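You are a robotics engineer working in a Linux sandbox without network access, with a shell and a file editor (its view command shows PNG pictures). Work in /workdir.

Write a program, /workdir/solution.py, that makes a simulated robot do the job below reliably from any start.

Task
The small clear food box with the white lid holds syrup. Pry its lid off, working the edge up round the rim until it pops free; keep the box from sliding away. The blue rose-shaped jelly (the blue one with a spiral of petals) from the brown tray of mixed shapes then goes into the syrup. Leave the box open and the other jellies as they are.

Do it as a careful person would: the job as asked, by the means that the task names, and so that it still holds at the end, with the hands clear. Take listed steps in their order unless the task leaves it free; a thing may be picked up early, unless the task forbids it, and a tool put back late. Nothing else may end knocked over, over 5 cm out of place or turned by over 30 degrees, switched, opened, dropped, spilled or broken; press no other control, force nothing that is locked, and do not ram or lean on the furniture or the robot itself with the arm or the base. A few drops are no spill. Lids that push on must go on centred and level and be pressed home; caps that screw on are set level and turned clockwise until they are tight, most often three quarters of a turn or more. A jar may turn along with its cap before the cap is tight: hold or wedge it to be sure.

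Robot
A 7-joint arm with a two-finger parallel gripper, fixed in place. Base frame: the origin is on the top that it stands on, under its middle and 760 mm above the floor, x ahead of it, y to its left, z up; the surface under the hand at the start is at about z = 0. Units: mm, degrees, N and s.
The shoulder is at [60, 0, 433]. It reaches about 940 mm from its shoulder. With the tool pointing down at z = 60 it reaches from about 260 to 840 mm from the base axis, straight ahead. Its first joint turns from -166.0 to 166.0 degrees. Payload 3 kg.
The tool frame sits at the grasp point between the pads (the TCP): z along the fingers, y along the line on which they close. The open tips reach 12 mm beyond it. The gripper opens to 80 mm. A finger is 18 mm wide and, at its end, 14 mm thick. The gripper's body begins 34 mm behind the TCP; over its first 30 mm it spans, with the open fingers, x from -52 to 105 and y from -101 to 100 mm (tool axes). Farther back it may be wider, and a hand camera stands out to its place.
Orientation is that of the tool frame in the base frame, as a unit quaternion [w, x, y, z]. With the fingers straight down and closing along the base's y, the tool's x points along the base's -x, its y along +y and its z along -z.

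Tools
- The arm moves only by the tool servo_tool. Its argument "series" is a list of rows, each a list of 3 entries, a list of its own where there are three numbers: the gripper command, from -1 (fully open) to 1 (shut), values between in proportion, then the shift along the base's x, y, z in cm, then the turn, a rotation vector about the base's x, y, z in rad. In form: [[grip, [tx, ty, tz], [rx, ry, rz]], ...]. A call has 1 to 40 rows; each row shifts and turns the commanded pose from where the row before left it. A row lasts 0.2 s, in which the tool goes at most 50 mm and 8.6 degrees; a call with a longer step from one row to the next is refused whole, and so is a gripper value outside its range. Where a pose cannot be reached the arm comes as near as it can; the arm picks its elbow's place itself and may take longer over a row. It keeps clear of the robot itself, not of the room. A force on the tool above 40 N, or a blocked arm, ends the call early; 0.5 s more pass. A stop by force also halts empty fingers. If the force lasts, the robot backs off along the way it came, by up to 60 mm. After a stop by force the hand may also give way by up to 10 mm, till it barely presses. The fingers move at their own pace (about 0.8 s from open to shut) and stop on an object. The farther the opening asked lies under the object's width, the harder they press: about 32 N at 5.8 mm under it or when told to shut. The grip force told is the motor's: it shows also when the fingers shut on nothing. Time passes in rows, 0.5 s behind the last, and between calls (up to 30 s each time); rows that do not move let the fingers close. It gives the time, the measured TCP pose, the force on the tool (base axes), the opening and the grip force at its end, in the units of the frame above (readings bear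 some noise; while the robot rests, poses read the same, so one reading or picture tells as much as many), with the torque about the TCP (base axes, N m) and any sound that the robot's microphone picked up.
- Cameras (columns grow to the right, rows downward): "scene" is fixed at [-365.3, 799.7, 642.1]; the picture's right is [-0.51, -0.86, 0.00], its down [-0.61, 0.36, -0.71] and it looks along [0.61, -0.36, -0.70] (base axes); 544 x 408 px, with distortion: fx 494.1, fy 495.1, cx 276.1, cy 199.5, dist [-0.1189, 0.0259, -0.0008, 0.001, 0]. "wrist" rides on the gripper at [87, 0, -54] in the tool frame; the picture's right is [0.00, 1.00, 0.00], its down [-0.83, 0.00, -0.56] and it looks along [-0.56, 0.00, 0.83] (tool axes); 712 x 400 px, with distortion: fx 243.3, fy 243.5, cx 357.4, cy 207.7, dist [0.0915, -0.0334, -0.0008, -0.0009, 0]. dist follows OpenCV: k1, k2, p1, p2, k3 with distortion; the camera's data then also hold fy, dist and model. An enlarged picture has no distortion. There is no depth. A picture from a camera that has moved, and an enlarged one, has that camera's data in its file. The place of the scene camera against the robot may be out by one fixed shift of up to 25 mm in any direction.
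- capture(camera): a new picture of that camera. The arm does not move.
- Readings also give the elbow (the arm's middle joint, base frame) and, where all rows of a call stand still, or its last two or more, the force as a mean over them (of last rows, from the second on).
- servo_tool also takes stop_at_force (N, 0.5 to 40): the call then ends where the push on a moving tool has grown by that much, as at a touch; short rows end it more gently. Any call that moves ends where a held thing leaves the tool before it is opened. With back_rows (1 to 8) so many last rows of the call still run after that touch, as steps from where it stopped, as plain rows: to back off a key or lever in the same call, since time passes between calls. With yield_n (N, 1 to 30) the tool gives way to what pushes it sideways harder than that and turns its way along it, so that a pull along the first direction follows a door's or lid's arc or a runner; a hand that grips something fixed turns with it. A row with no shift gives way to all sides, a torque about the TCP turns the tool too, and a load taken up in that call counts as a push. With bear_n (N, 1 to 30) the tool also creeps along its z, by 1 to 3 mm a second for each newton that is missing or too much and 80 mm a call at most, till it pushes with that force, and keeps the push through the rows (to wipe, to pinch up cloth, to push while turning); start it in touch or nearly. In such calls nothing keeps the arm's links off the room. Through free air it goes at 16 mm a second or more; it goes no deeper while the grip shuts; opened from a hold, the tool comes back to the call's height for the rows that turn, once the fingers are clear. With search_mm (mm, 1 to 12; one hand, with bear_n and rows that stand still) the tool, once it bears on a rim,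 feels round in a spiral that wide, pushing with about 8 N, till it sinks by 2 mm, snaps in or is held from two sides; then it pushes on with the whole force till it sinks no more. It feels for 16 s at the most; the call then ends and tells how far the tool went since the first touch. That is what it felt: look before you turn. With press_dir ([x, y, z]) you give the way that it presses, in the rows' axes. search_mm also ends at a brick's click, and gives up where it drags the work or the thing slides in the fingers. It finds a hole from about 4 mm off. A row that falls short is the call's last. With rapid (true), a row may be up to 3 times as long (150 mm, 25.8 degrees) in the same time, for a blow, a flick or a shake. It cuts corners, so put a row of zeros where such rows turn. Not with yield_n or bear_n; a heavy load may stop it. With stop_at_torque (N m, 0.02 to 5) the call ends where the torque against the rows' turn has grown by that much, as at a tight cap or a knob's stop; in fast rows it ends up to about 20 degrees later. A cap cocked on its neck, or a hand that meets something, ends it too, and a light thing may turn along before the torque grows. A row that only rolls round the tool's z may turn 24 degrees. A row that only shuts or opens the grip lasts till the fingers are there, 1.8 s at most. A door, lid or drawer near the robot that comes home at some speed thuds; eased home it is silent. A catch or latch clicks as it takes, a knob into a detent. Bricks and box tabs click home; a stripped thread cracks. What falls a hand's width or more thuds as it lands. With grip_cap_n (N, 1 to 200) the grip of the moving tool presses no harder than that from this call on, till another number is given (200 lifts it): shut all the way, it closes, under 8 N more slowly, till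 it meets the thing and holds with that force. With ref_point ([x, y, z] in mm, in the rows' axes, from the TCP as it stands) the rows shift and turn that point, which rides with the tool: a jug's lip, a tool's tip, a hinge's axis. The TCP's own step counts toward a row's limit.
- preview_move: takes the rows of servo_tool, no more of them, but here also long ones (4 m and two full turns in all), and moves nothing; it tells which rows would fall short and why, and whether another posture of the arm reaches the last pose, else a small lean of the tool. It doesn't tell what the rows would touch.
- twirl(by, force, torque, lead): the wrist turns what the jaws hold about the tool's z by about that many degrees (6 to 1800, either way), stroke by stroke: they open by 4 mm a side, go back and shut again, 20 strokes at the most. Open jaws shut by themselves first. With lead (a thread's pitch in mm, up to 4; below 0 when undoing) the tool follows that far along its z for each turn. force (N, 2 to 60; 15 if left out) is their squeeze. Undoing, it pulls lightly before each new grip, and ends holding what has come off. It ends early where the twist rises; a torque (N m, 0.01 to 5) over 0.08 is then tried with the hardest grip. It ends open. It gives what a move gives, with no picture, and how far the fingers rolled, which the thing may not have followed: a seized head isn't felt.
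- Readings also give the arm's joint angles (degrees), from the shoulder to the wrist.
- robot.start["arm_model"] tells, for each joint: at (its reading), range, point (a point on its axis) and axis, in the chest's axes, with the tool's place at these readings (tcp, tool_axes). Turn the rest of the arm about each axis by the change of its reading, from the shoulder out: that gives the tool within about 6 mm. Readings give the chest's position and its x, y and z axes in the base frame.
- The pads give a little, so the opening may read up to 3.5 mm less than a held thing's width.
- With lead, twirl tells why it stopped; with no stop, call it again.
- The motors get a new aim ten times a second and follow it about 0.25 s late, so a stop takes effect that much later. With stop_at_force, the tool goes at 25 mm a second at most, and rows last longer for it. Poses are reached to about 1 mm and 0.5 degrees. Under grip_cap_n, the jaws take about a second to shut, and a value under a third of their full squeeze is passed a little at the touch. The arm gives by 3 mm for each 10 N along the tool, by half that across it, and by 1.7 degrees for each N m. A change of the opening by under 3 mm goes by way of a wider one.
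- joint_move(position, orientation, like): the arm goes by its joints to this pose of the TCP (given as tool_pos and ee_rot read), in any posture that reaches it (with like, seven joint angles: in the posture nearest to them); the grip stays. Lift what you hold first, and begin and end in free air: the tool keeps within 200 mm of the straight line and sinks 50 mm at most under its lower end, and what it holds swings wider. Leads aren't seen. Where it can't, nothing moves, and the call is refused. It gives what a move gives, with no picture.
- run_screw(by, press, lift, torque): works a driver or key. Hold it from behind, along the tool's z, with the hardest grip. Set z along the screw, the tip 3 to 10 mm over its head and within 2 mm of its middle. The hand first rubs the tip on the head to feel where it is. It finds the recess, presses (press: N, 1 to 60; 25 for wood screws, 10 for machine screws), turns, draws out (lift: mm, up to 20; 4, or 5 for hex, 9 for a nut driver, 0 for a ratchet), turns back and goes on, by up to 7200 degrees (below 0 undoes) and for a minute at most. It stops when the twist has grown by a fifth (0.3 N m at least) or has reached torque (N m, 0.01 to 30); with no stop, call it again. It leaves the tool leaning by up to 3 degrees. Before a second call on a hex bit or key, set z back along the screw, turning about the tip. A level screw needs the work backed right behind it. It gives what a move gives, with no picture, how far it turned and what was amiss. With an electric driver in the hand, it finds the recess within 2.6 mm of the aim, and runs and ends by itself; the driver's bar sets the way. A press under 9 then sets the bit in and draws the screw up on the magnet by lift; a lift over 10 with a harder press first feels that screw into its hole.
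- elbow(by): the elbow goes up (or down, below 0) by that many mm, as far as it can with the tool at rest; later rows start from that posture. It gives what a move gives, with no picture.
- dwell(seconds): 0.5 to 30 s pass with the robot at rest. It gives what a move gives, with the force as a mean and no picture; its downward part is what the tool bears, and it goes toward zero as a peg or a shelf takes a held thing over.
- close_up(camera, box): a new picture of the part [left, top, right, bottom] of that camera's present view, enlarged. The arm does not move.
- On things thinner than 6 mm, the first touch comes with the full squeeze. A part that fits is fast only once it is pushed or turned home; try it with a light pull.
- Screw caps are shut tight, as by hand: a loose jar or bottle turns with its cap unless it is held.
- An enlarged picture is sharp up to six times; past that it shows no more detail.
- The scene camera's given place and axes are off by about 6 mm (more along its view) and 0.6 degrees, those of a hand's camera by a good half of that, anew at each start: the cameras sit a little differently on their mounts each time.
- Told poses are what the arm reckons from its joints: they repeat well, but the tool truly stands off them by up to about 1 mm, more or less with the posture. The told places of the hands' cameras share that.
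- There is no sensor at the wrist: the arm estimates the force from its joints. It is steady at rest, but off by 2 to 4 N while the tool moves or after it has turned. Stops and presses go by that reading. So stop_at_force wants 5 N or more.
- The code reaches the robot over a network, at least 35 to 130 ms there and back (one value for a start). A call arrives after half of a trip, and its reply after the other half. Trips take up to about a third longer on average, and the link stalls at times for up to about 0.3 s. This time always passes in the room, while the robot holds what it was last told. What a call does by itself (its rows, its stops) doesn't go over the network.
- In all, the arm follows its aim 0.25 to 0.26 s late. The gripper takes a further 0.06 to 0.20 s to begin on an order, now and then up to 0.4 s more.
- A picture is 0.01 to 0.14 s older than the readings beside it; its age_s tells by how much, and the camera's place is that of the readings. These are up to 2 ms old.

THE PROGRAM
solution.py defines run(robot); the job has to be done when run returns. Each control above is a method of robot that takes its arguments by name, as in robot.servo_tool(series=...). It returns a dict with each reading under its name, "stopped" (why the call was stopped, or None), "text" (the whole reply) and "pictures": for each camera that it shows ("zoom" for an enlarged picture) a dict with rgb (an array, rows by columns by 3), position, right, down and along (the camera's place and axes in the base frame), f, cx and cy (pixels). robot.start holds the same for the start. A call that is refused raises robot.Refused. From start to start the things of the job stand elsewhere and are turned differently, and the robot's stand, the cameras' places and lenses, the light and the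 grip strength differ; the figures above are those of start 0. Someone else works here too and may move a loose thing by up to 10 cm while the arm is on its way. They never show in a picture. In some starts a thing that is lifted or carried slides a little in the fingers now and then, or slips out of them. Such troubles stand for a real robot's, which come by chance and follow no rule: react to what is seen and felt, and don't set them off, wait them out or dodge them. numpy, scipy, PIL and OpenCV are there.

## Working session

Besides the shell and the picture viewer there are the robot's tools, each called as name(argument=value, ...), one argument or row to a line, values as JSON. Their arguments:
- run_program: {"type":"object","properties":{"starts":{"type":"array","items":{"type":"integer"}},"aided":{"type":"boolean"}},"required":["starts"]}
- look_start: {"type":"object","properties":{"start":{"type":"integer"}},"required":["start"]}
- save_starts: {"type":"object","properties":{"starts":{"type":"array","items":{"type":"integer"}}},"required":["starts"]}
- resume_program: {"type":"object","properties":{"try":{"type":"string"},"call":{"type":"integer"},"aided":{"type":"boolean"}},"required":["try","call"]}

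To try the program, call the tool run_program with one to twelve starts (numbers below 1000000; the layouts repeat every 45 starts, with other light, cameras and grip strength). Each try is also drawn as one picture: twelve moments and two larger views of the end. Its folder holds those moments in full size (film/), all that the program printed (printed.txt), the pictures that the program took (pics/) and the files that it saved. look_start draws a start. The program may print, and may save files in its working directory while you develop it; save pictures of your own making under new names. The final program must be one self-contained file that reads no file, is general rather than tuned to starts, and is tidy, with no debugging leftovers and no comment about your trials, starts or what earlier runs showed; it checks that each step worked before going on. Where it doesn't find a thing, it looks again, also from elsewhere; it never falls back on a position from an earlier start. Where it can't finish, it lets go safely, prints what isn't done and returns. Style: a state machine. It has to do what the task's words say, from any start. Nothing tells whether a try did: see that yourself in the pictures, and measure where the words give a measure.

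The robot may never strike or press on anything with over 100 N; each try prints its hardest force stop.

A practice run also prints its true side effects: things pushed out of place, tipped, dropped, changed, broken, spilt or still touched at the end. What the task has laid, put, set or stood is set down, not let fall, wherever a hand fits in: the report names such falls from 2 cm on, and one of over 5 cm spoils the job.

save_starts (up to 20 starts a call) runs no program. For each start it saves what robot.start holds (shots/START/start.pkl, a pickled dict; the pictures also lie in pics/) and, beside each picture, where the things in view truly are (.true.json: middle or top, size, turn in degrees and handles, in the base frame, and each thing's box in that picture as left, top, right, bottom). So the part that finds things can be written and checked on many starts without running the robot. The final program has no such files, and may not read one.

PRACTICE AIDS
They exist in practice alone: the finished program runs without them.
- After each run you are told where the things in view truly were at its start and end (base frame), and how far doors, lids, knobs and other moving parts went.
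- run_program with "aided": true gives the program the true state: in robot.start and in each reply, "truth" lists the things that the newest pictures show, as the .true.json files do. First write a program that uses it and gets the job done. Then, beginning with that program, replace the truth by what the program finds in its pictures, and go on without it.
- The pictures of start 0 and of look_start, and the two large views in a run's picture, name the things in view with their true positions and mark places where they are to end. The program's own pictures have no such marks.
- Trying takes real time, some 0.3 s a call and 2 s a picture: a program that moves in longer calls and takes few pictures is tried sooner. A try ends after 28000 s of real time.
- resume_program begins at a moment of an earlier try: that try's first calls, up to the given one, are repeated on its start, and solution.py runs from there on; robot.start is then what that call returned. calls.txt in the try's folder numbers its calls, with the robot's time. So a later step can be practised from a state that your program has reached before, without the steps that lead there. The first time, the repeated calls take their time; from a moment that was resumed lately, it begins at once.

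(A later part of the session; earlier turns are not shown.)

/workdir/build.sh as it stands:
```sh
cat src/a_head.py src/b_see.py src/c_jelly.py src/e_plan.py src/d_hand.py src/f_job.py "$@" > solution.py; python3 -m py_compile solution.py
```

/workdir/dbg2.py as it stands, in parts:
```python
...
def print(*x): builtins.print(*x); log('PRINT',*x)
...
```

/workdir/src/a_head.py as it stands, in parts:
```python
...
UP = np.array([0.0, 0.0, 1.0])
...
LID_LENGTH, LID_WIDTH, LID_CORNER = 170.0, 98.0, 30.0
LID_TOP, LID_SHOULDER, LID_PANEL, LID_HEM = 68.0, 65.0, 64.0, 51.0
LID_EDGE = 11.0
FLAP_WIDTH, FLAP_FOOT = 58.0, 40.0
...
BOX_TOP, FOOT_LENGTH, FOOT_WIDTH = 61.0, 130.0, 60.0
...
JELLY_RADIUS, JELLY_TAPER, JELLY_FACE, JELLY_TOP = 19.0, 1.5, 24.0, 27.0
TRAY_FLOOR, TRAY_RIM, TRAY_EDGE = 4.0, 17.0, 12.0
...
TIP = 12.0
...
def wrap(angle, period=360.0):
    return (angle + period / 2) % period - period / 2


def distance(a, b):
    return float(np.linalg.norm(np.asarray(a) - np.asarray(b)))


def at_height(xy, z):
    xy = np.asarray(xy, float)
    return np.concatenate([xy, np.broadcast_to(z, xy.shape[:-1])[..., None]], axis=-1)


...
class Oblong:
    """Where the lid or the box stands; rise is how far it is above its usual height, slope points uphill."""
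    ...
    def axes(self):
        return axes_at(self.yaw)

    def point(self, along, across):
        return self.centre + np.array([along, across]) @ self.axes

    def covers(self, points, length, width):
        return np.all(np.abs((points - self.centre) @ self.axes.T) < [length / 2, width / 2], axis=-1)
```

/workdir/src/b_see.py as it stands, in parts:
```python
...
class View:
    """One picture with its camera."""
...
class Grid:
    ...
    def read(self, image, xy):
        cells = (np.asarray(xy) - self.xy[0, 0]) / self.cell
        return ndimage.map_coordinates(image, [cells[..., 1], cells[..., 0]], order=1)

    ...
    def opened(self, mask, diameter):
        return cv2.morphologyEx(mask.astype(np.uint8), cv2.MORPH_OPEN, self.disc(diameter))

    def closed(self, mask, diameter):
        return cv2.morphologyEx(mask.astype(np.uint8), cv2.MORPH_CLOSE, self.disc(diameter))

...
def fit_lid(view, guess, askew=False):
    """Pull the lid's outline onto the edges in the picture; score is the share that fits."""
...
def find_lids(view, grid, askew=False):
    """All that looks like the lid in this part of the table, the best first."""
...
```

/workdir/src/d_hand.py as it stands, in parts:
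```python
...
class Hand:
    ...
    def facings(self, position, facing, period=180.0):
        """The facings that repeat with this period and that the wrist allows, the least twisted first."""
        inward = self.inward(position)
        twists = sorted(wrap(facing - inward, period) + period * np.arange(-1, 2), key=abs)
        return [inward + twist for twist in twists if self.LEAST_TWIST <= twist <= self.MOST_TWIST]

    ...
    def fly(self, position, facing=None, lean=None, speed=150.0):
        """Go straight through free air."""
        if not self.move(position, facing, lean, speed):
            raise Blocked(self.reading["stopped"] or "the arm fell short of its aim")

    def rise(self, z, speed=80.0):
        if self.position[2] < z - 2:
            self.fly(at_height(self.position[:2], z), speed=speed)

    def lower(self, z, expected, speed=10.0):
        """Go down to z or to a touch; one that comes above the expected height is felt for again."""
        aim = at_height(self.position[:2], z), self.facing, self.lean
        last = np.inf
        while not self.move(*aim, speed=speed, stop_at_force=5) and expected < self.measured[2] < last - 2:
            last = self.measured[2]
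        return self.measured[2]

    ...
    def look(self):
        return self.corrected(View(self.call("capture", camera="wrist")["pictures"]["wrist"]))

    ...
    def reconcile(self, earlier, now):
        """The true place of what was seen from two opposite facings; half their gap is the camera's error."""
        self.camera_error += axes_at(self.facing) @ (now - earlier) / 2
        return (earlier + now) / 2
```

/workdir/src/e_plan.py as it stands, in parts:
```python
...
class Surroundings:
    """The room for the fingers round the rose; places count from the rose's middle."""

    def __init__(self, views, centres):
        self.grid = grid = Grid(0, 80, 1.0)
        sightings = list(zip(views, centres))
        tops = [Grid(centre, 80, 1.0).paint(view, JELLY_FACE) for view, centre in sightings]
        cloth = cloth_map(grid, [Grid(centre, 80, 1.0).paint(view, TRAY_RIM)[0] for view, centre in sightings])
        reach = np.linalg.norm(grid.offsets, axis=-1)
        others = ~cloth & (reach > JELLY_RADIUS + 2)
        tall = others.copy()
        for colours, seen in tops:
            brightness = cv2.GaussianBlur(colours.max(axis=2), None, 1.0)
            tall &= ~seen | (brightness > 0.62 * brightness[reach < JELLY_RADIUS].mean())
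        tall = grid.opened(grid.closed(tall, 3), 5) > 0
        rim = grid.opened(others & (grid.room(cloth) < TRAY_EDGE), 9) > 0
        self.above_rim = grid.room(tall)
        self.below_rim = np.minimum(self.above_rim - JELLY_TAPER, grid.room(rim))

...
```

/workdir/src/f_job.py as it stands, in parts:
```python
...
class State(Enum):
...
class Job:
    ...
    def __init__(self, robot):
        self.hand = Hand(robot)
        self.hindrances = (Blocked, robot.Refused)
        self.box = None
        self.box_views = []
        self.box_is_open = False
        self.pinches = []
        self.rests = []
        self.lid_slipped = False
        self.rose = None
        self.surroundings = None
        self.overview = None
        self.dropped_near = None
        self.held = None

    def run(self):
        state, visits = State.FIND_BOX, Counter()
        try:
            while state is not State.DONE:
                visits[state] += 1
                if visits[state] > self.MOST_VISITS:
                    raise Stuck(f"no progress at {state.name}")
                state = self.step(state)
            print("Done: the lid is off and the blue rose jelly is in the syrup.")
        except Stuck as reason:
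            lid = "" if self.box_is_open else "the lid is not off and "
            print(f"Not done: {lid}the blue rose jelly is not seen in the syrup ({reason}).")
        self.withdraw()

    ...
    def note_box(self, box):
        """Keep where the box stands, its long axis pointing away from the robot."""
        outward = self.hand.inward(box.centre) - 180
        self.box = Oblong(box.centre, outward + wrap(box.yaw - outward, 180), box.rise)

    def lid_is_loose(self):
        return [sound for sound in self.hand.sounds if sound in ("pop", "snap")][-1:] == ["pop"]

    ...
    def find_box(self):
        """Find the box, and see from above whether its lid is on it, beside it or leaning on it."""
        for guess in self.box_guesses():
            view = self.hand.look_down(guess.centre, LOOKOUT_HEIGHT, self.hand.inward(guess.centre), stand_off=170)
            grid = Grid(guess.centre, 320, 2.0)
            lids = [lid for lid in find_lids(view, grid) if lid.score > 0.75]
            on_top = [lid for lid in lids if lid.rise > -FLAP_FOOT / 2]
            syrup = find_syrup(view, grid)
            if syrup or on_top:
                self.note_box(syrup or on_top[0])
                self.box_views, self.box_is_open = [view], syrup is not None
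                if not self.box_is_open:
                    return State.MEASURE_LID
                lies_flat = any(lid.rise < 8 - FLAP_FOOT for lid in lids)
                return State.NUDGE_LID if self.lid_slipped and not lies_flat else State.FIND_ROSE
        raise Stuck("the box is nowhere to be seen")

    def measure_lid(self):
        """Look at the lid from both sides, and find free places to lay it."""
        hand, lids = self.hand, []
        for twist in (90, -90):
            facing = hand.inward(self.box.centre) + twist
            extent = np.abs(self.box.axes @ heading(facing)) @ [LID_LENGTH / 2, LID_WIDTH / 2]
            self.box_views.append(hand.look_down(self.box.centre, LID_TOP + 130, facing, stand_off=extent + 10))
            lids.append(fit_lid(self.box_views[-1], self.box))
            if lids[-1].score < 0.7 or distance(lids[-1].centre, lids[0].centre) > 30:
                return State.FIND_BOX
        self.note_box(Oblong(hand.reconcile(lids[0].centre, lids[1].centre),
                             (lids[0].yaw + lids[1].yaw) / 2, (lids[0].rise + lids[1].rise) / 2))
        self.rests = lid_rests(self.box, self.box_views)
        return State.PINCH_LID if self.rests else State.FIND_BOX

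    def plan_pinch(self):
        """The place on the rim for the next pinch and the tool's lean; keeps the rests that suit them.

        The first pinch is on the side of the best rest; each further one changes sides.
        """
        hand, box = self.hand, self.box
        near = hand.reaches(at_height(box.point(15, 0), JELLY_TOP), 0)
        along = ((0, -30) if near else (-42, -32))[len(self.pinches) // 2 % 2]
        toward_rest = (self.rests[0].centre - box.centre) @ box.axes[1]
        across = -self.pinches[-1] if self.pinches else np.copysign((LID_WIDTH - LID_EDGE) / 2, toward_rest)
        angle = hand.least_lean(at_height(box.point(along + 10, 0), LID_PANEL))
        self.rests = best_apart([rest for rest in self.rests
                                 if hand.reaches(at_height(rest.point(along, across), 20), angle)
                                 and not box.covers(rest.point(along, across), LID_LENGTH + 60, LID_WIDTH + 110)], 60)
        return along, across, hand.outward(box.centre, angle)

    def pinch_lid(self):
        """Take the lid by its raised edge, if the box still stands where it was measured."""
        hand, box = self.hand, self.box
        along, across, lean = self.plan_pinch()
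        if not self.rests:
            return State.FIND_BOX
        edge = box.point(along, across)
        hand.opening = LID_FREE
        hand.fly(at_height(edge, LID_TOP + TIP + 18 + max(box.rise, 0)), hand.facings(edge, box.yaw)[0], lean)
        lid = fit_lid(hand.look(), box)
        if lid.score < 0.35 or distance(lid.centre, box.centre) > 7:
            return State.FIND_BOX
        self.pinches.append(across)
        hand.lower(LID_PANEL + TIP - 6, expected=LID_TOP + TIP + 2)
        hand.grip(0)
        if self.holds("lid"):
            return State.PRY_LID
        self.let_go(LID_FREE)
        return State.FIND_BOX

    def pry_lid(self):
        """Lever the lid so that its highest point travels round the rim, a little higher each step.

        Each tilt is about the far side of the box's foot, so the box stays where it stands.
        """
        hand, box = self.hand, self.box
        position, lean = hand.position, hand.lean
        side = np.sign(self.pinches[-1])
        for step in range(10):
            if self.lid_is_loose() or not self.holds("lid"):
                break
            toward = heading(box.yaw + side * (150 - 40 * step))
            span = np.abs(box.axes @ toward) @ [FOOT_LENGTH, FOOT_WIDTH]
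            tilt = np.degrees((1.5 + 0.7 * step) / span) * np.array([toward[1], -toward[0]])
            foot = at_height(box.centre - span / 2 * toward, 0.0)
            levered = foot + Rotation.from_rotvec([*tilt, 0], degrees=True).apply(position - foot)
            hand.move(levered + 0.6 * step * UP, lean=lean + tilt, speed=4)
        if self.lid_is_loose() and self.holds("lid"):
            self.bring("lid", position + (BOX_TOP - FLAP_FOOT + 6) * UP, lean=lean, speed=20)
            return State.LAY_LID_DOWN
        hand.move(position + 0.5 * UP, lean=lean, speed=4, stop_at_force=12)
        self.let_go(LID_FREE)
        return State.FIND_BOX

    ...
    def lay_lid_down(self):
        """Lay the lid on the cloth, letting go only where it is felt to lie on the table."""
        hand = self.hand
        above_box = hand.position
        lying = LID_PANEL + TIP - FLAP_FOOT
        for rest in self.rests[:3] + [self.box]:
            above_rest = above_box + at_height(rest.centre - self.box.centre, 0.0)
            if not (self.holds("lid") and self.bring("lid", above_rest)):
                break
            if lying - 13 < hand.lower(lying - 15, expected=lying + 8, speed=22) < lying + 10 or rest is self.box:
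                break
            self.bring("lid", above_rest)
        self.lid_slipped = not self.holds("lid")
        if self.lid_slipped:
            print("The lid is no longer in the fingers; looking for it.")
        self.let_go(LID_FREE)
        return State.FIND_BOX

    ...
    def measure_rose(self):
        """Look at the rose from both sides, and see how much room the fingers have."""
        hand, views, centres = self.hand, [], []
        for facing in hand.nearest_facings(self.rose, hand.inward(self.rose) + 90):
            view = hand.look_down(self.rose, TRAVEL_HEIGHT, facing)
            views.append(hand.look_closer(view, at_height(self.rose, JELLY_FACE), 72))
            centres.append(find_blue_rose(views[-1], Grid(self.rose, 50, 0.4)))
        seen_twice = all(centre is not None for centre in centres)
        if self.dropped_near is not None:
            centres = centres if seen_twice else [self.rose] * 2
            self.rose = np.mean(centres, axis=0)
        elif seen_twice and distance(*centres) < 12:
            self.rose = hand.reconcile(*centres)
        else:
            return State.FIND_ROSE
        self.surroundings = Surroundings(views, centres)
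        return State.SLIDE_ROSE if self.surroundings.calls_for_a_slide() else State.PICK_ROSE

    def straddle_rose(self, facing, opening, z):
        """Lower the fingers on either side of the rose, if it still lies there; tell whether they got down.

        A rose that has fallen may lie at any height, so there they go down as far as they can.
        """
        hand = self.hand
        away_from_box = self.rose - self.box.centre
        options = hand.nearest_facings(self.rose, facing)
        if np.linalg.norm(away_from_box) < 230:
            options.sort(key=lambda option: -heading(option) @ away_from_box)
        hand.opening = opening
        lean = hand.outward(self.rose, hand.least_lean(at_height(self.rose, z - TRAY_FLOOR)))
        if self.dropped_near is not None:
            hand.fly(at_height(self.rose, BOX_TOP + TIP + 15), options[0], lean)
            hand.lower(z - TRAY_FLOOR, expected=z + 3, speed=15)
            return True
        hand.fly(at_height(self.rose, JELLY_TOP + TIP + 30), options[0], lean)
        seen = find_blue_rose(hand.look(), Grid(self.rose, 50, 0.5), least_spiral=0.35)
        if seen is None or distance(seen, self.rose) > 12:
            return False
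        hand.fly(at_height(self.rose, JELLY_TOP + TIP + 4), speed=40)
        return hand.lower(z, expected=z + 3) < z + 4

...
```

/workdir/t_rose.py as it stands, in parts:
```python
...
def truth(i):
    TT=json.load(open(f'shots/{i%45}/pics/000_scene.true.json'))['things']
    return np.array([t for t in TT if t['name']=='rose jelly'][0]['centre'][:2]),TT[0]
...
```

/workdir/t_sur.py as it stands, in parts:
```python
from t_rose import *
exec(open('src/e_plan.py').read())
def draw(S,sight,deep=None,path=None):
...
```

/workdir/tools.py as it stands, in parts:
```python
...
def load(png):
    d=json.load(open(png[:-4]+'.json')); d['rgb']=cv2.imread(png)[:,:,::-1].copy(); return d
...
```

```bash
cd /workdir && python3 - <<'E'
s=open('src/f_job.py').read()
s=s.replace("self.box = Oblong(box.centre, outward + wrap(box.yaw - outward, 180), box.rise)","self.box = replace(box, yaw=outward + wrap(box.yaw - outward, 180))")
s=s.replace("find_lids(view, grid) if lid.score > 0.75]","find_lids(view, grid, self.lid_is_loose()) if lid.score > 0.75]")
s=s.replace("any(lid.rise < 8 - FLAP_FOOT for lid in lids)","any(lid.rise < 12 - FLAP_FOOT and np.linalg.norm(lid.slope) < 0.25 for lid in lids)")
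s=s.replace("fit_lid(self.box_views[-1], self.box))","fit_lid(self.box_views[-1], self.box, self.lid_is_loose()))")
s=s.replace('''        self.note_box(Oblong(hand.reconcile(lids[0].centre, lids[1].centre),
                             (lids[0].yaw + lids[1].yaw) / 2, (lids[0].rise + lids[1].rise) / 2))
''','''        one, other = lids
        self.note_box(Oblong(hand.reconcile(one.centre, other.centre), (one.yaw + other.yaw) / 2,
                             (one.rise + other.rise) / 2, (one.slope + other.slope) / 2))
''')
s=s.replace('''        The first pinch is on the side of the best rest; each further one changes sides.
''','''        The first pinch is on the side of the best rest and each further one changes sides,
        but a lid that lies askew is taken by its higher side.
''')
s=s.replace('''        toward_rest = (self.rests[0].centre - box.centre) @ box.axes[1]
        across = -self.pinches[-1] if self.pinches else np.copysign((LID_WIDTH - LID_EDGE) / 2, toward_rest)
''','''        side = -self.pinches[-1] if self.pinches else (self.rests[0].centre - box.centre) @ box.axes[1]
        uphill = box.axes[1] @ box.slope
        across = np.copysign((LID_WIDTH - LID_EDGE) / 2, uphill if abs(uphill) > 0.07 else side)
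''')
s=s.replace('''        hand.fly(at_height(edge, LID_TOP + TIP + 18 + max(box.rise, 0)), hand.facings(edge, box.yaw)[0], lean)
        lid = fit_lid(hand.look(), box)
        if lid.score < 0.35 or distance(lid.centre, box.centre) > 7:
''','''        hand.hover(at_height(edge, LID_TOP + TIP + 18 + max(box.rise, 0)), hand.facings(edge, box.yaw)[0], lean)
        lid = fit_lid(hand.look(), box)
        if lid.score < 0.35 or not Oblong(edge, box.yaw).covers(lid.point(along, across), 30, 13):
''')
s=s.replace('''        lying = LID_PANEL + TIP - FLAP_FOOT
''','''        lying = LID_PANEL + TIP - FLAP_FOOT
        highest = lying + 10 + LID_WIDTH * np.linalg.norm(self.box.slope)
''').replace("expected=lying + 8, speed=22) < lying + 10 or","expected=lying + 8, speed=22) < highest or")
s=s.replace("hand.fly(at_height(self.rose, BOX_TOP + TIP + 15)","hand.hover(at_height(self.rose, BOX_TOP + TIP + 15)").replace("hand.fly(at_height(self.rose, JELLY_TOP + TIP + 30)","hand.hover(at_height(self.rose, JELLY_TOP + TIP + 30)")
s=s.replace("Surroundings(views, centres)","Surroundings(views, centres, self.box)")
s=s.replace('''            hand.lower(z - TRAY_FLOOR, expected=z + 3, speed=15)
            return True
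''','''            return hand.lower(z - TRAY_FLOOR, expected=z + 3, speed=15) < BOX_TOP
''')
open('src/f_job.py','w').write(s)
s=open('src/e_plan.py').read()
s=s.replace("def __init__(self, views, centres):","def __init__(self, views, centres, box):")
s=s.replace('''        tall = grid.opened(grid.closed(tall, 3), 5) > 0
''','''        tall = grid.opened(grid.closed(tall, 3), 5) > 0
        tall |= box.covers(grid.offsets + np.mean(centres, axis=0), LID_LENGTH, LID_WIDTH)
''')
open('src/e_plan.py','w').write(s)
s=open('src/d_hand.py').read()
s=s.replace('''    def rise(self, z, speed=80.0):''','''    def hover(self, position, facing, lean):
        """Fly to this pose, then take up what the arm has missed it by."""
        self.fly(position, facing, lean)
        self.position = self.measured
        self.fly(position)

    def rise(self, z, speed=80.0):''')
open('src/d_hand.py','w').write(s)
E
cat > t_pin.py <<'E'
from t_rose import *
import re
for r in sorted(glob.glob('runs/02[1-9]*')):
    j,b=truth(int(r.split('start')[1])); c=np.array(b['centre'][:2]); B=Oblong(c,b['yaw']+180)
    p=[p for p in sorted(glob.glob(f'{r}/pics/*wrist.png')) if json.load(open(p[:-4]+'.json'))['position'][2]<180][0]
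    v=View(load(p)); o=[]
    for sh in ((0,0),(30,0),(-30,0),(60,0),(-60,0),(0,25),(0,-25),(25,20)):
        G=Oblong(B.point(*sh),B.yaw); l=fit_lid(v,G); d=(l.centre-G.centre)@B.axes.T
        o.append(f"{l.score:.2f}{'*' if G.covers(l.centre,30,13) else ' '}")
    L=open(r+'/moves.txt').read().split('== PRY_LID')[1].split('pop')[0].count('\n')
    print(r[5:],*o,'steps',L)
E
python3 t_pin.py
```

```text
021_start1 0.85* 0.50* 0.61  0.27* 0.47  0.32  0.00* 0.19* steps 3
021_start2 0.83* 0.83  0.62  0.34  0.47* 0.19  0.22* 0.14  steps 2
021_start4 0.83* 0.53  0.55* 0.43  0.40* 0.14  0.29  0.16* steps 6
021_start5 0.68* 0.67  0.44* 0.38  0.40  0.09  0.17* 0.66  steps 3
021_start7 0.70* 0.50  0.58  0.35  0.44  0.00  0.11  0.49  steps 8
021_start9 0.77* 0.75  0.51* 0.45  0.43* 0.12  0.26  0.76  steps 2
022_start10 0.86* 0.46* 0.54* 0.34  0.47  0.38  0.17* 0.22  steps 2
022_start11 0.85* 0.41* 0.55* 0.25* 0.47  0.12* 0.21  0.16  steps 5
022_start15 0.86* 0.86  0.57  0.49  0.44* 0.00* 0.22* 0.00  steps 8
022_start22 0.83* 0.83  0.56* 0.32* 0.45* 0.29  0.32* 0.27  steps 5
022_start25 0.89* 0.89  0.57* 0.44  0.45* 0.22  0.37* 0.47  steps 4
022_start29 0.75* 0.74  0.58  0.35  0.42* 0.74  0.18  0.75  steps 3
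023_start12 0.65* 0.65  0.52* 0.45  0.40* 0.21* 0.24  0.67  steps 3
023_start16 0.85* 0.50  0.57* 0.33  0.57  0.26  0.29* 0.38  steps 6
023_start18 0.82* 0.49  0.83  0.29  0.50  0.24  0.27  0.00* steps 7
023_start19 0.84* 0.35* 0.53* 0.24* 0.53  0.41  0.30* 0.28  steps 5
023_start24 0.82* 0.82  0.52* 0.43  0.45* 0.19* 0.28  0.00* steps 4
023_start29 0.78* 0.77  0.74  0.46  0.43* 0.75  0.17  0.78  steps 8
```

```bash
cd /workdir && for r in 023_start29 022_start15 022_start10; do sed -n '/== PINCH/,/== LAY/p' runs/$r/moves.txt | head -15 | grep -v "^==\|capture" | sed 's/| lly[^|]*//; s/\[ *[-0-9 ]*\] \[/[/' | cut -c1-200; echo; done
```

```text
8 16.2 [631.9, 571.5, 105.8] [-0.5, -3.1, 0.1] 31.5 0.0  box [633,633,30] -135 t0 | lid [633,633,59] -135 t0
10 20.3 [633.1, 571.8, 78.1] [0.1, -0.5, 0.9] 31.5 0.1 ['stopped in row 17: the force on the tool changed by as much as was asked; the commanded po'] box [633,633,30] -135 t0 | lid [633,633,59] -135 t
11 21.9 [633.2, 571.9, 78.4] [0.4, -0.1, 1.0] 10.8 30.9  box [633,633,30] -135 t0 | lid [633,633,59] -135 t0
12 22.9 [633.0, 571.8, 78.4] [-0.7, -0.6, -0.4] 10.8 30.7  box [633,633,30] -135 t0 | lid [633,633,59] -135 t0
13 24.2 [632.1, 573.1, 79.7] [0.2, 0.0, -1.3] 10.8 30.7  box [632,634,31] -135 t1 | lid [632,634,60] -135 t1
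14 25.3 [630.3, 572.5, 80.1] [0.5, 0.8, -2.2] 10.7 31.1  box [631,633,31] -135 t1 | lid [631,633,60] -135 t1
15 26.3 [630.9, 570.7, 79.7] [-1.0, -0.6, -2.6] 10.7 31.1  box [631,631,31] -135 t1 | lid [631,632,60] -135 t1
16 27.3 [630.8, 570.4, 79.8] [-1.0, -0.9, -0.7] 10.7 31.4  box [631,631,31] -135 t1 | lid [631,632,60] -135 t1
17 28.5 [633.0, 568.4, 79.7] [0.9, 0.5, -3.1] 10.7 30.8  box [632,630,31] -135 t0 | lid [633,630,60] -135 t0
18 30.5 [637.6, 567.0, 78.9] [-2.5, -1.2, -0.1] 10.7 30.6  box [636,629,30] -134 t0 | lid [636,629,59] -134 t0
19 32.9 [637.3, 570.6, 84.6] [0.2, 0.5, -1.0] 10.8 31.7 ['heard: pop'] box [636,631,30] -135 t0 | lid [636,631,63] -135 t2
20 34.8 [632.9, 571.7, 104.3] [0.4, -0.1, -0.4] 10.8 30.6  box [636,631,30] -135 t0 | lid [632,633,82] -135 t2

8 15.9 [462.5, 573.3, 98.2] [2.1, -1.4, 0.5] 31.5 0.1  box [429,603,30] -135 t0 | lid [429,603,59] -135 t0
10 19.6 [462.1, 573.1, 76.3] [-0.1, 0.4, 1.4] 31.5 0.1 ['stopped in row 14: the force on the tool changed by as much as was asked; the commanded po'] box [429,603,30] -135 t0 | lid [429,603,59] -135 t
11 21.3 [461.8, 573.3, 76.4] [-0.9, 0.8, 0.7] 11.0 20.1  box [430,602,30] -135 t0 | lid [430,602,59] -135 t0
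12 22.3 [462.0, 573.5, 76.5] [-0.8, -1.7, -1.4] 11.0 20.1  box [431,602,30] -135 t0 | lid [431,602,59] -135 t0
13 23.6 [461.5, 574.6, 77.9] [-0.7, -0.8, -2.2] 11.0 20.9  box [431,603,31] -135 t1 | lid [430,603,60] -135 t1
14 24.8 [460.1, 574.1, 79.3] [-0.4, 1.4, -3.8] 11.0 19.2  box [430,602,32] -136 t2 | lid [429,603,61] -136 t2
15 25.9 [460.1, 573.0, 79.0] [0.2, 0.0, -4.6] 11.0 19.8  box [430,601,32] -135 t1 | lid [429,602,61] -135 t1
16 26.9 [460.9, 571.2, 79.2] [0.2, 1.4, -4.8] 11.0 19.8  box [431,600,32] -136 t2 | lid [430,600,61] -136 t2
17 28.2 [462.3, 570.6, 79.0] [-1.1, 0.5, -4.6] 11.0 19.6  box [432,599,31] -136 t2 | lid [431,600,60] -136 t2
18 30.4 [467.1, 568.3, 76.7] [-2.0, 0.4, -3.4] 11.0 19.4  box [435,598,30] -135 t0 | lid [435,598,59] -135 t0
19 33.4 [465.9, 572.7, 82.0] [1.1, 0.4, 0.0] 11.0 20.3 ['heard: pop'] box [434,601,30] -135 t0 | lid [434,602,63] -135 t2
20 35.3 [461.6, 574.2, 103.7] [-0.6, -0.3, -0.1] 11.0 19.3  box [433,602,30] -135 t0 | lid [431,603,83] -135 t4

8 15.1 [44.1, 673.0, 98.1] [-1.7, 0.1, -1.6] 32.3 0.0  box [0,673,30] -90 t0 | lid [0,673,59] -90 t0
10 18.4 [44.7, 673.3, 76.9] [1.6, -0.7, 1.9] 32.3 0.1 ['stopped in row 13: the force on the tool changed by as much as was asked; the commanded po'] box [0,673,30] -90 t0 | lid [0,673,59] -90 t0
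11 20.0 [44.1, 673.4, 76.7] [-1.3, 0.5, 1.6] 10.8 38.4  box [1,673,30] -90 t0 | lid [1,673,59] -90 t0
12 21.7 [44.3, 673.4, 76.9] [1.6, -0.3, 1.2] 10.8 38.4  box [2,673,30] -90 t0 | lid [2,673,60] -90 t0
13 23.6 [43.3, 673.9, 78.7] [0.8, 0.6, -0.1] 10.8 38.5 ['heard: pop'] box [1,674,30] -90 t0 | lid [1,673,61] -90 t0
14 25.6 [44.0, 672.3, 102.8] [0.2, 0.4, 1.0] 10.8 37.9  box [1,674,30] -90 t0 | lid [1,672,86] -90 t0
```

```bash
cd /workdir && python3 - <<'E'
s=open('src/f_job.py').read()
s=s.replace('''        state, visits = State.FIND_BOX, Counter()
''','''        state = State.FIND_BOX
''').replace("                visits[state] += 1\n                if visits[state] >","                self.visits[state] += 1\n                if self.visits[state] >")
s=s.replace('''        self.box = None
        self.box_views''','''        self.visits = Counter()
        self.box = None
        self.box_views''')
s=s.replace('''        if lid.score < 0.35 or not Oblong''','''        least_score = 0.6 if self.visits[State.PINCH_LID] == 1 else 0.4
        if lid.score < least_score or not Oblong''')
s=s.replace("for step in range(10):","for step in range(14):")
s=s.replace("tilt = np.degrees((1.5 + 0.7 * step) / span)","lift = 0.6 * min(step, 8)\n            tilt = np.degrees((1.5 + 1.17 * lift) / span)").replace("levered + 0.6 * step * UP","levered + lift * UP")
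open('src/f_job.py','w').write(s)
E
python3 mkfault.py 29:PRY:1:0 19:LAY:0.06:0 18:LAY:0.11:0 13:LAY:0.04:0 20:PRY:1:-15 && sh build.sh dbg2.py dbg3.py
```

```text
(no output)
```

run_program(
  starts=[29,19,18,13,20],
  aided=true,
)

```text
start 29: the program ran to its end; ended at 157 s after 100 calls; force stops 0; side effects: none; picture: runs/024_start29/film.png
truly, at the start (base frame, mm): food box middle [633.0, 633.0, 30.0], turned -135.0 degrees; rose jelly middle [654.0, 289.0, 13.0]; dessert fork middle [465.0, 267.0, 7.0], turned -133.0 degrees; fork tray middle [482.0, 268.0, 8.0], turned -134.0 degrees; dessert fork middle [498.0, 268.0, 7.0], turned 47.0 degrees; leaf jelly middle [430.0, 136.0, 13.0]
truly, at the end (base frame, mm): food box middle [631.0, 635.0, 30.0], turned -135.0 degrees; lid middle [663.0, 498.0, 13.0], turned -134.0 degrees; kitchen scale tare button middle [858.0, 648.0, 19.0], slid to -0.0 (shut 0.0, open 2.0); daisy jelly middle [708.0, 290.0, 12.0]; dessert fork middle [498.0, 268.0, 7.0], turned 47.0 degrees; rose jelly middle [622.0, 260.0, 13.0]; fork tray middle [482.0, 268.0, 8.0], turned -134.0 degrees; dessert fork middle [465.0, 267.0, 7.0], turned -133.0 degrees; star jelly middle [682.0, 259.0, 13.0]; coin middle [831.0, 350.0, 1.0], turned -55.0 degrees; rose jelly middle [593.0, 230.0, 13.0]; coin middle [905.0, 431.0, 1.0], turned -135.0 degrees; coin middle [889.0, 401.0, 1.0], turned -95.0 degrees; flower jelly middle [745.0, 263.0, 12.0]; kitchen scale middle [958.0, 626.0, 9.0], turned -135.0 degrees; flower jelly middle [651.0, 228.0, 12.0]
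truly, parts that move: kitchen scale tare button slides from 0 (shut) to 2 (open) mm: -0 at the start, -0 to -0 on the way, -0 at the end
The lid is no longer in the fingers; looking for it.
Done: the lid is off and the blue rose jelly is in the syrup.

start 19: the program ran to its end; ended at 168 s after 106 calls; force stops 0; side effects: none; picture: runs/024_start19/film.png
truly, at the start (base frame, mm): food box middle [50.0, 602.0, 30.0], turned -90.0 degrees; rose jelly middle [308.0, 617.0, 13.0]; lid middle [50.0, 602.0, 59.0], turned -90.0 degrees; dessert fork middle [190.0, 468.0, 7.0], turned -88.0 degrees; fork tray middle [201.0, 480.0, 8.0], turned -89.0 degrees; dessert fork middle [212.0, 492.0, 7.0], turned 92.0 degrees; rose jelly middle [307.0, 532.0, 13.0]; leaf jelly middle [258.0, 350.0, 13.0]; rose jelly middle [306.0, 573.0, 13.0]; leaf jelly middle [303.0, 373.0, 13.0]; daisy jelly middle [349.0, 529.0, 12.0]; leaf jelly middle [272.0, 314.0, 13.0]; leaf jelly middle [308.0, 337.0, 13.0]; flower jelly middle [349.0, 572.0, 12.0]; blossom jelly middle [350.0, 389.0, 11.0]; star jelly middle [350.0, 615.0, 13.0]
truly, at the end (base frame, mm): food box middle [55.0, 605.0, 30.0], turned -90.0 degrees; lid middle [-45.0, 608.0, 13.0], turned -89.0 degrees; dessert fork middle [212.0, 492.0, 7.0], turned 92.0 degrees; fork tray middle [201.0, 480.0, 8.0], turned -89.0 degrees; dessert fork middle [190.0, 468.0, 7.0], turned -88.0 degrees; rose jelly middle [306.0, 573.0, 13.0]; rose jelly middle [307.0, 532.0, 13.0]; star jelly middle [350.0, 615.0, 13.0]; daisy jelly middle [345.0, 656.0, 12.0]; flower jelly middle [349.0, 572.0, 12.0]; daisy jelly middle [349.0, 529.0, 12.0]; swirl jelly middle [392.0, 573.0, 14.0]; heart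 jelly middle [392.0, 613.0, 12.0]; leaf jelly middle [258.0, 350.0, 13.0]; flower jelly middle [390.0, 663.0, 12.0]; dahlia jelly middle [392.0, 531.0, 13.0]
The lid is no longer in the fingers; looking for it.
Done: the lid is off and the blue rose jelly is in the syrup.

start 18: the program ran to its end; ended at 159 s after 98 calls; force stops 0; side effects: none; picture: runs/024_start18/film.png
truly, at the start (base frame, mm): food box middle [497.0, 535.0, 30.0], turned -135.0 degrees; rose jelly middle [654.0, 219.0, 13.0]; leaf jelly middle [451.0, -15.0, 13.0]; leaf jelly middle [408.0, -5.0, 13.0]; leaf jelly middle [456.0, 20.0, 13.0]; leaf jelly middle [414.0, 30.0, 13.0]; leaf jelly middle [433.0, -51.0, 13.0]; leaf jelly middle [393.0, -38.0, 13.0]; blossom jelly middle [484.0, -52.0, 11.0]; leaf jelly middle [430.0, 65.0, 13.0]; leaf jelly middle [478.0, 50.0, 13.0]; blossom jelly middle [504.0, -13.0, 11.0]; leaf jelly middle [384.0, -73.0, 13.0]; leaf jelly middle [425.0, -88.0, 13.0]; blossom jelly middle [523.0, 28.0, 11.0]; blossom jelly middle [473.0, -95.0, 11.0]
truly, at the end (base frame, mm): food box middle [498.0, 535.0, 30.0], turned -135.0 degrees; lid middle [623.0, 414.0, 13.0], turned -133.0 degrees; dessert fork middle [498.0, 198.0, 7.0], turned 47.0 degrees; fork tray middle [482.0, 197.0, 8.0], turned -134.0 degrees; dessert fork middle [465.0, 197.0, 7.0], turned -133.0 degrees; kitchen scale tare button middle [858.0, 577.0, 19.0], slid to -0.0 (shut 0.0, open 2.0); rose jelly middle [622.0, 189.0, 13.0]; daisy jelly middle [708.0, 220.0, 12.0]; rose jelly middle [593.0, 159.0, 13.0]; star jelly middle [682.0, 188.0, 13.0]; flower jelly middle [651.0, 157.0, 12.0]; flower jelly middle [745.0, 193.0, 12.0]; coin middle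 [831.0, 279.0, 1.0], turned -55.0 degrees; daisy jelly middle [621.0, 127.0, 12.0]; heart jelly middle [711.0, 156.0, 12.0]
truly, parts that move: kitchen scale tare button slides from 0 (shut) to 2 (open) mm: -0 at the start, -0 to -0 on the way, -0 at the end
The lid is no longer in the fingers; looking for it.
Done: the lid is off and the blue rose jelly is in the syrup.

start 13: the program ran to its end; ended at 147 s after 92 calls; force stops 0; side effects: none; picture: runs/024_start13/film.png
truly, at the start (base frame, mm): food box middle [50.0, 851.0, 30.0], turned -90.0 degrees; rose jelly middle [308.0, 667.0, 13.0]; leaf jelly middle [303.0, 423.0, 13.0]; leaf jelly middle [308.0, 386.0, 13.0]; blossom jelly middle [350.0, 439.0, 11.0]; blossom jelly middle [365.0, 397.0, 11.0]; leaf jelly middle [329.0, 358.0, 13.0]; leaf jelly middle [258.0, 400.0, 13.0]; leaf jelly middle [272.0, 364.0, 13.0]; leaf jelly middle [292.0, 334.0, 13.0]; blossom jelly middle [379.0, 355.0, 11.0]; blossom jelly middle [402.0, 422.0, 11.0]; blossom jelly middle [397.0, 465.0, 11.0]; leaf jelly middle [343.0, 320.0, 13.0]; leaf tray middle [385.0, 382.0, 9.0], turned -63.0 degrees; blossom jelly middle [415.0, 380.0, 11.0]
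truly, at the end (base frame, mm): food box middle [49.0, 851.0, 30.0], turned -90.0 degrees; lid middle [174.0, 774.0, 13.0], turned -91.0 degrees; kitchen scale tare button middle [199.0, 1065.0, 19.0], slid to -0.0 (shut 0.0, open 2.0); fork tray middle [201.0, 530.0, 8.0], turned -89.0 degrees; coin middle [395.0, 912.0, 1.0], turned -50.0 degrees; coin middle [385.0, 945.0, 1.0], turned -90.0 degrees
truly, parts that move: kitchen scale tare button slides from 0 (shut) to 2 (open) mm: -0 at the start, -0 to -0 on the way, -0 at the end
The lid is no longer in the fingers; looking for it.
Done: the lid is off and the blue rose jelly is in the syrup.

start 20: the program ran to its end; ended at 154 s after 101 calls; force stops 0; side effects: none; picture: runs/024_start20/film.png
truly, at the start (base frame, mm): food box middle [96.0, 730.0, 30.0], turned -90.0 degrees; rose jelly middle [308.0, 617.0, 13.0]; dessert fork middle [213.0, 492.0, 7.0], turned 92.0 degrees; fork tray middle [201.0, 480.0, 8.0], turned -89.0 degrees; dessert fork middle [190.0, 468.0, 7.0], turned -88.0 degrees; rose jelly middle [307.0, 532.0, 13.0]; rose jelly middle [306.0, 573.0, 13.0]; daisy jelly middle [350.0, 529.0, 12.0]; lid middle [96.0, 730.0, 59.0], turned -90.0 degrees; flower jelly middle [350.0, 572.0, 12.0]; leaf jelly middle [258.0, 350.0, 13.0]; leaf jelly middle [303.0, 373.0, 13.0]; star jelly middle [350.0, 615.0, 13.0]; dahlia jelly middle [392.0, 531.0, 13.0]; blossom jelly middle [350.0, 389.0, 11.0]; daisy jelly middle [345.0, 655.0, 12.0]
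truly, at the end (base frame, mm): food box middle [96.0, 739.0, 30.0], turned -91.0 degrees; lid middle [206.0, 741.0, 13.0], turned -91.0 degrees; dessert fork middle [213.0, 492.0, 7.0], turned 92.0 degrees; fork tray middle [201.0, 480.0, 8.0], turned -89.0 degrees; kitchen scale tare button middle [199.0, 1015.0, 19.0], slid to -0.0 (shut 0.0, open 2.0); dessert fork middle [190.0, 468.0, 7.0], turned -88.0 degrees; rose jelly middle [307.0, 532.0, 13.0]; coin middle [385.0, 895.0, 1.0], turned -90.0 degrees; flower tray middle [418.0, 600.0, 9.0], turned -89.0 degrees; kitchen scale middle [285.0, 1070.0, 9.0], turned -90.0 degrees
truly, parts that move: kitchen scale tare button slides from 0 (shut) to 2 (open) mm: -0 at the start, -0 to -0 on the way, -0 at the end
The lid is no longer in the fingers; looking for it.
Done: the lid is off and the blue rose jelly is in the syrup.
```

```bash
cd /workdir && for s in 29 19 18 13 20; do echo == $s; sed -n '/DROP/,$p' runs/024_start$s/log.txt | grep -E "PINCH|PRY|LAY|NUDGE|MEASURE_LID|CHECK" | sed 's/cam\[[^]]*\]//; s/cpu0\.. //; /CHECK/!s/| lly[^|]*//; s/\(rests \[\[[^]]*\]\).*||/\1/' | cut -c1-170|head -12; done
```

```text
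== 29
19 PRY_LID 32.1 [632. 572. 115.] l14 w0.0  || box [632,634,30] -135 t0 | lid [632,634,61] -135 t0 ['pop']
20 LAY_LID_DOWN 33.8 [632. 572. 115.] l14 w32.0  || box [632,634,30] -135 t0 | lid [632,634,61] -135 t0 
28 MEASURE_LID 46.9 [612. 581. 199.] l0 w32.0 box [631.1 633.5] y45 r9  || box [632,634,30] -135 t0 | lid [632,634,61] -135 t0 
33 PINCH_LID 56.9 [571. 634.  80.] l13 w10.7 rests [[-75.0, -120.0, 4] box [631,634,30] -135 t0 | lid [631,634,61] -135 t0 
37 PRY_LID 61.9 [570. 635. 106.] l13 w10.7  || box [631,635,30] -135 t0 | lid [630,635,87] -135 t1 ['pop', 'snap', 'pop']
40 LAY_LID_DOWN 70.6 [603. 497.  38.] l13 w31.7  || box [631,635,30] -135 t0 | lid [663,498,13] -134 t3 
99 CHECK_ROSE 155.0 [571. 610. 160.] l0 w43.1 box [633.9 635.7] y45 r0  || box [631,635,30] -135 t0 | lly [625,633,14]  t | lid [663,498,13] -134 t3 
== 19
27 LAY_LID_DOWN 41.8 [103. 608. 114.] l0 w31.8  || box [55,605,30] -90 t0 | lid [67,609,72] -88 t14 
35 MEASURE_LID 54.2 [ 95. 608. 197.] l0 w31.8 box [ 69.4 609.2] y91 r10  || box [55,605,30] -90 t0 | lid [67,609,72] -88 t14 
41 PINCH_LID 64.0 [ 26. 609.  92.] l0 w10.8 rests [[-0.0, 120.0, 2] box [55,605,30] -90 t0 | lid [68,610,74] -89 t4 
42 PRY_LID 65.9 [ 26. 608. 118.] l0 w10.8  || box [55,605,30] -90 t0 | lid [69,609,100] -89 t4 
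45 LAY_LID_DOWN 75.4 [-94. 606.  31.] l0 w31.8  || box [55,605,30] -90 t0 | lid [-45,608,13] -89 t3 
105 CHECK_ROSE 166.5 [ 89. 604. 160.] l0 w42.7 box [ 54.9 604.7] y90 r0  || box [55,605,30] -90 t0 | lid [-45,608,13] -89 t3 | lly [58,604,14]  t 
== 18
20 LAY_LID_DOWN 34.6 [537. 495. 113.] l0 w31.9  || box [498,535,30] -135 t0 | lid [509,523,65] -134 t12 
28 MEASURE_LID 47.3 [530. 506. 198.] l0 w31.9 box [510.5 521.3] y46 r5  || box [498,535,30] -135 t0 | lid [509,523,65] -134 t12 
34 PINCH_LID 57.7 [479. 552.  86.] l0 w10.8 rests [[0.0, -150.0, 2] box [498,535,30] -135 t0 | lid [510,522,69] -133 t1 
35 PRY_LID 59.7 [479. 552. 113.] l0 w10.8  || box [498,535,30] -135 t0 | lid [510,522,95] -133 t1 ['pop']
38 LAY_LID_DOWN 69.3 [587. 449.  30.] l0 w31.9  || box [498,535,30] -135 t0 | lid [623,414,13] -133 t3 
97 CHECK_ROSE 156.9 [523. 516. 160.] l0 w43.1 box [497.2 534.6] y45 r0  || box [498,535,30] -135 t0 | lly [498,534,14]  t | lid [623,414,13] -133 t3 
== 13
20 LAY_LID_DOWN 32.5 [ 98. 809. 114.] l13 w31.9  || box [49,851,30] -90 t0 | lid [57,850,68] -91 t11 
28 MEASURE_LID 45.0 [ 84. 800. 198.] l0 w31.9 box [ 56.4 851.3] y89 r13  || box [49,851,30] -90 t0 | lid [57,850,68] -91 t11 
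34 PINCH_LID 56.1 [ 12. 811.  88.] l12 w11.0 rests [[-75.0, -120.0, 4] box [49,851,30] -90 t0 | lid [55,851,68] -91 t2 
35 PRY_LID 58.1 [ 12. 810. 114.] l12 w11.0  || box [49,851,30] -90 t0 | lid [55,851,95] -91 t2 ['pop']
38 LAY_LID_DOWN 67.5 [131. 734.  36.] l12 w31.9  || box [49,851,30] -90 t0 | lid [174,774,13] -91 t3 
91 CHECK_ROSE 145.4 [ 22. 794. 161.] l0 w42.9 box [ 50.4 856. ] y90 r0  || box [49,851,30] -90 t0 | lly [49,847,14]  t | lid [174,774,13] -91 t3 
== 20
28 PRY_LID 43.1 [ 52. 731. 104.] l3 w0.0  || box [95,739,30] -91 t0 | lid [95,735,65] -91 t4 
29 LAY_LID_DOWN 44.7 [ 52. 731. 104.] l3 w32.0  || box [95,739,30] -91 t0 | lid [95,735,65] -91 t4 
37 MEASURE_LID 57.4 [120. 733. 198.] l0 w32.0 box [ 95.3 734.2] y89 r5  || box [95,739,30] -91 t0 | lid [95,735,65] -91 t4 
43 PINCH_LID 68.0 [138. 734.  83.] l0 w10.9 rests [[10.0, -115.0, 6] box [96,739,30] -91 t0 | lid [96,735,65] -91 t4 
44 PRY_LID 70.0 [138. 734. 110.] l0 w10.9  || box [96,739,30] -91 t0 | lid [97,735,92] -91 t4 
47 LAY_LID_DOWN 78.8 [253. 741.  31.] l0 w31.8  || box [96,739,30] -91 t0 | lid [206,741,13] -91 t3 
100 CHECK_ROSE 152.4 [ 68. 740. 159.] l0 w43.4 box [ 96.8 740.4] y90 r0  || box [96,739,30] -91 t0 | lid [206,741,13] -91 t3 | lly [102,736,22]  t 
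```

```bash
cd /workdir && for r in 024_start20 024_start19; do sed -n '/== PINCH/,/== LAY/p' runs/$r/moves.txt | head -19 | grep -v "^==\|capture" | sed 's/| lly[^|]*//; s/\[ *[-0-9 ]*\] \[/[/' | cut -c1-170; echo; done; head -c 1500 e2.py; echo ...; for r in runs/00[3-9]* runs/010*; do echo $r $(grep -c . $r/printed.txt) $(grep -n -m1 "pop" $r/printed.txt | cut -c1-60); done
```

```text
8 15.3 [50.6, 730.0, 97.7] [0.3, 2.3, 1.6] 32.5 0.0  box [96,730,30] -90 t0 | lid [96,730,59] -90 t0 
9 16.1 [51.9, 731.1, 98.7] [1.1, 1.4, 1.0] 32.5 0.1  box [96,730,30] -90 t0 | lid [96,730,59] -90 t0 
11 19.6 [51.8, 730.7, 76.6] [-1.7, 0.2, 1.8] 32.3 0.1 ['stopped in row 14: the force on the tool changed by as much as was asked; the commanded po'] box [96,730,30] -90 t
12 21.1 [52.1, 730.7, 76.7] [0.2, 1.5, 0.2] 10.9 25.0  box [96,730,30] -90 t0 | lid [96,730,59] -90 t0 
13 22.1 [52.0, 731.1, 76.7] [-0.9, -0.5, -0.6] 10.9 24.6  box [96,730,30] -90 t0 | lid [96,730,59] -90 t0 
14 23.4 [52.9, 731.3, 78.3] [-0.3, 0.2, -1.4] 10.9 24.9  box [96,730,31] -90 t1 | lid [96,730,60] -90 t1 
15 24.6 [53.9, 730.4, 79.2] [-0.8, 2.1, -2.3] 10.9 25.2  box [96,730,32] -90 t2 | lid [97,730,61] -90 t2 
16 25.5 [53.1, 729.0, 79.2] [1.2, 2.4, -3.0] 10.9 25.0  box [96,729,32] -90 t1 | lid [96,729,61] -90 t1 
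17 26.5 [51.9, 728.7, 79.6] [0.1, 1.0, -4.4] 11.0 24.9  box [95,729,32] -90 t1 | lid [95,729,61] -90 t2 
18 27.7 [49.8, 728.7, 80.2] [0.9, 0.1, -4.6] 11.0 24.7  box [92,728,32] -90 t2 | lid [93,728,61] -90 t2 
19 29.8 [44.5, 730.7, 77.3] [-1.1, 0.3, -3.1] 10.9 25.2  box [89,730,30] -90 t0 | lid [89,730,59] -90 t0 
20 32.0 [49.2, 732.9, 81.7] [-2.3, 1.5, -2.9] 11.0 25.0  box [91,732,32] -90 t3 | lid [93,732,61] -90 t3 
21 33.6 [51.0, 735.2, 83.7] [-2.9, -0.2, -2.3] 11.0 25.0  box [92,733,33] -91 t4 | lid [94,734,62] -91 t4 
22 34.9 [53.3, 734.4, 86.6] [-1.3, 2.8, 0.5] 11.0 24.8 ['heard: pop'] box [95,733,30] -90 t0 | lid [96,733,65] -90 t4 
23 36.5 [51.9, 731.2, 103.7] [0.5, -0.3, 0.1] 11.0 24.9  box [95,733,30] -90 t0 | lid [95,730,82] -90 t4 
24 37.7 [51.8, 730.2, 104.4] [-1.2, -0.2, 0.3] 11.0 24.9  box [95,739,30] -91 t0 | lid [95,734,87] -91 t16 

8 15.4 [94.0, 599.8, 98.8] [-0.9, 0.9, 0.8] 31.5 0.0  box [50,602,30] -90 t0 | lid [50,602,59] -90 t0 
9 16.2 [95.3, 601.6, 98.1] [-0.7, 1.0, 1.1] 31.5 0.1  box [50,602,30] -90 t0 | lid [50,602,59] -90 t0 
11 19.6 [94.8, 601.8, 76.7] [1.0, -0.2, 0.9] 31.5 0.1 ['stopped in row 14: the force on the tool changed by as much as was asked; the commanded po'] box [50,602,30] -90 t
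12 21.4 [94.4, 601.8, 76.9] [-1.1, 0.6, 0.6] 10.8 29.2  box [52,602,30] -90 t0 | lid [52,602,59] -90 t0 
13 22.4 [95.3, 602.2, 76.9] [0.0, 0.0, -1.2] 10.8 28.5  box [53,602,30] -90 t0 | lid [53,602,59] -90 t0 
14 23.5 [93.8, 602.9, 78.4] [1.0, 1.1, -2.2] 10.8 29.3  box [52,603,31] -90 t1 | lid [52,603,60] -90 t1 
15 24.7 [92.9, 601.7, 79.4] [0.5, 0.9, -3.5] 10.8 29.0  box [52,602,32] -90 t2 | lid [51,602,61] -90 t2 
16 25.7 [94.8, 600.6, 79.3] [-0.1, 0.1, -3.9] 10.8 29.8  box [53,602,32] -90 t1 | lid [53,601,61] -90 t1 
17 26.7 [95.8, 599.8, 79.7] [0.8, 0.3, -3.8] 10.8 29.5  box [54,601,32] -90 t2 | lid [53,601,61] -90 t2 
18 27.9 [97.5, 600.8, 79.8] [1.5, -0.1, -3.4] 10.8 29.1  box [56,601,31] -90 t2 | lid [55,601,61] -90 t2 
19 30.1 [102.4, 602.1, 77.3] [1.0, -0.6, -2.4] 10.8 28.2  box [59,602,30] -90 t0 | lid [59,602,60] -90 t0 
20 32.3 [98.6, 604.0, 80.9] [2.0, -0.2, -3.0] 10.8 28.5  box [57,603,32] -90 t2 | lid [56,604,61] -90 t2 
21 34.0 [97.0, 606.3, 85.2] [1.9, 0.9, -0.6] 10.8 28.7 ['heard: pop'] box [56,606,30] -90 t0 | lid [55,606,65] -90 t3 
22 35.6 [95.8, 602.3, 104.0] [-0.1, 0.5, -1.6] 10.8 28.5  box [55,605,30] -90 t0 | lid [54,603,83] -90 t4 

def run(robot):
    h=Hand(robot); V={}
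    b=things(robot.start,'food box')[0]; j=np.array(things(robot.start,'rose jelly')[0]['centre'][:2])
    c=np.array(b['centre'][:2]); f=h.choose_facing(c,b['yaw'],180); lid=Oblong(c,f+180)
    h.swing(at_height(lid.point(-90,0),330),f); st(h,'wide'); h.look()
    h.fly(at_height(lid.point(-40,0),170),f); st(h,'close'); h.look()
    along=0 if h.least_lean(at_height(c,76))==0 else -42
    side=1 if abs(c[0]-50)>1 else -1
    side=1
    e=lid.point(along,side*43.5); h.opening=32
    lean=h.outward(e,h.least_lean(at_height(e,74)))
    h.move(at_height(e,95),f,lean); h.look()
    h.lower_to_touch(70); st(h,'touch'); h.grip(0); st(h,'grip')
    p0=h.position.copy()
    for k in range(8):
        d=heading(lid.yaw+side*(150-40*k)); span=np.abs(lid.axes@d)@[65,30]
        tilt=np.degrees((1.5+0.7*k)/(2*span))*np.array([d[1],-d[0]])
        foot=at_height(c-span*d,0.)
        h.move(foot+Rotation.from_rotvec([*tilt,0],degrees=True).apply(p0-foot)+0.6*k*UP,lean=lean+tilt,speed=4); st(h,f'pry{k}')
        if 'pop' in h.sounds: break
    h.move(p0+15*UP,lean=lean,speed=15); st(h,'up')
    e2=e+side*108*lid.axes[1]
    h.move(at_height(e2,h.position[2]),speed=50); st(h,'side')
    if np.linalg.norm(lean)>0: e2=e2-40*lid.axes[0]; h.move(at_height(e2,h.position[2]),speed=50)
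    h.move(at_height(e2,50),speed=40); h.lower_to_touch(22); st(h,'down'); h.grip(32); st(h)
    h.move(at_height(e2,120))
    h.opening=80
    h.fly(at_height(lid.point(-40,0)...
runs/003_start0 21
runs/004_start0 12
runs/005_start13 12
runs/006_start0 13
runs/007_start0 0
runs/008_start0 0
runs/008_start1 0
runs/008_start2 0
runs/009_start2 12
runs/010_start2 0
```

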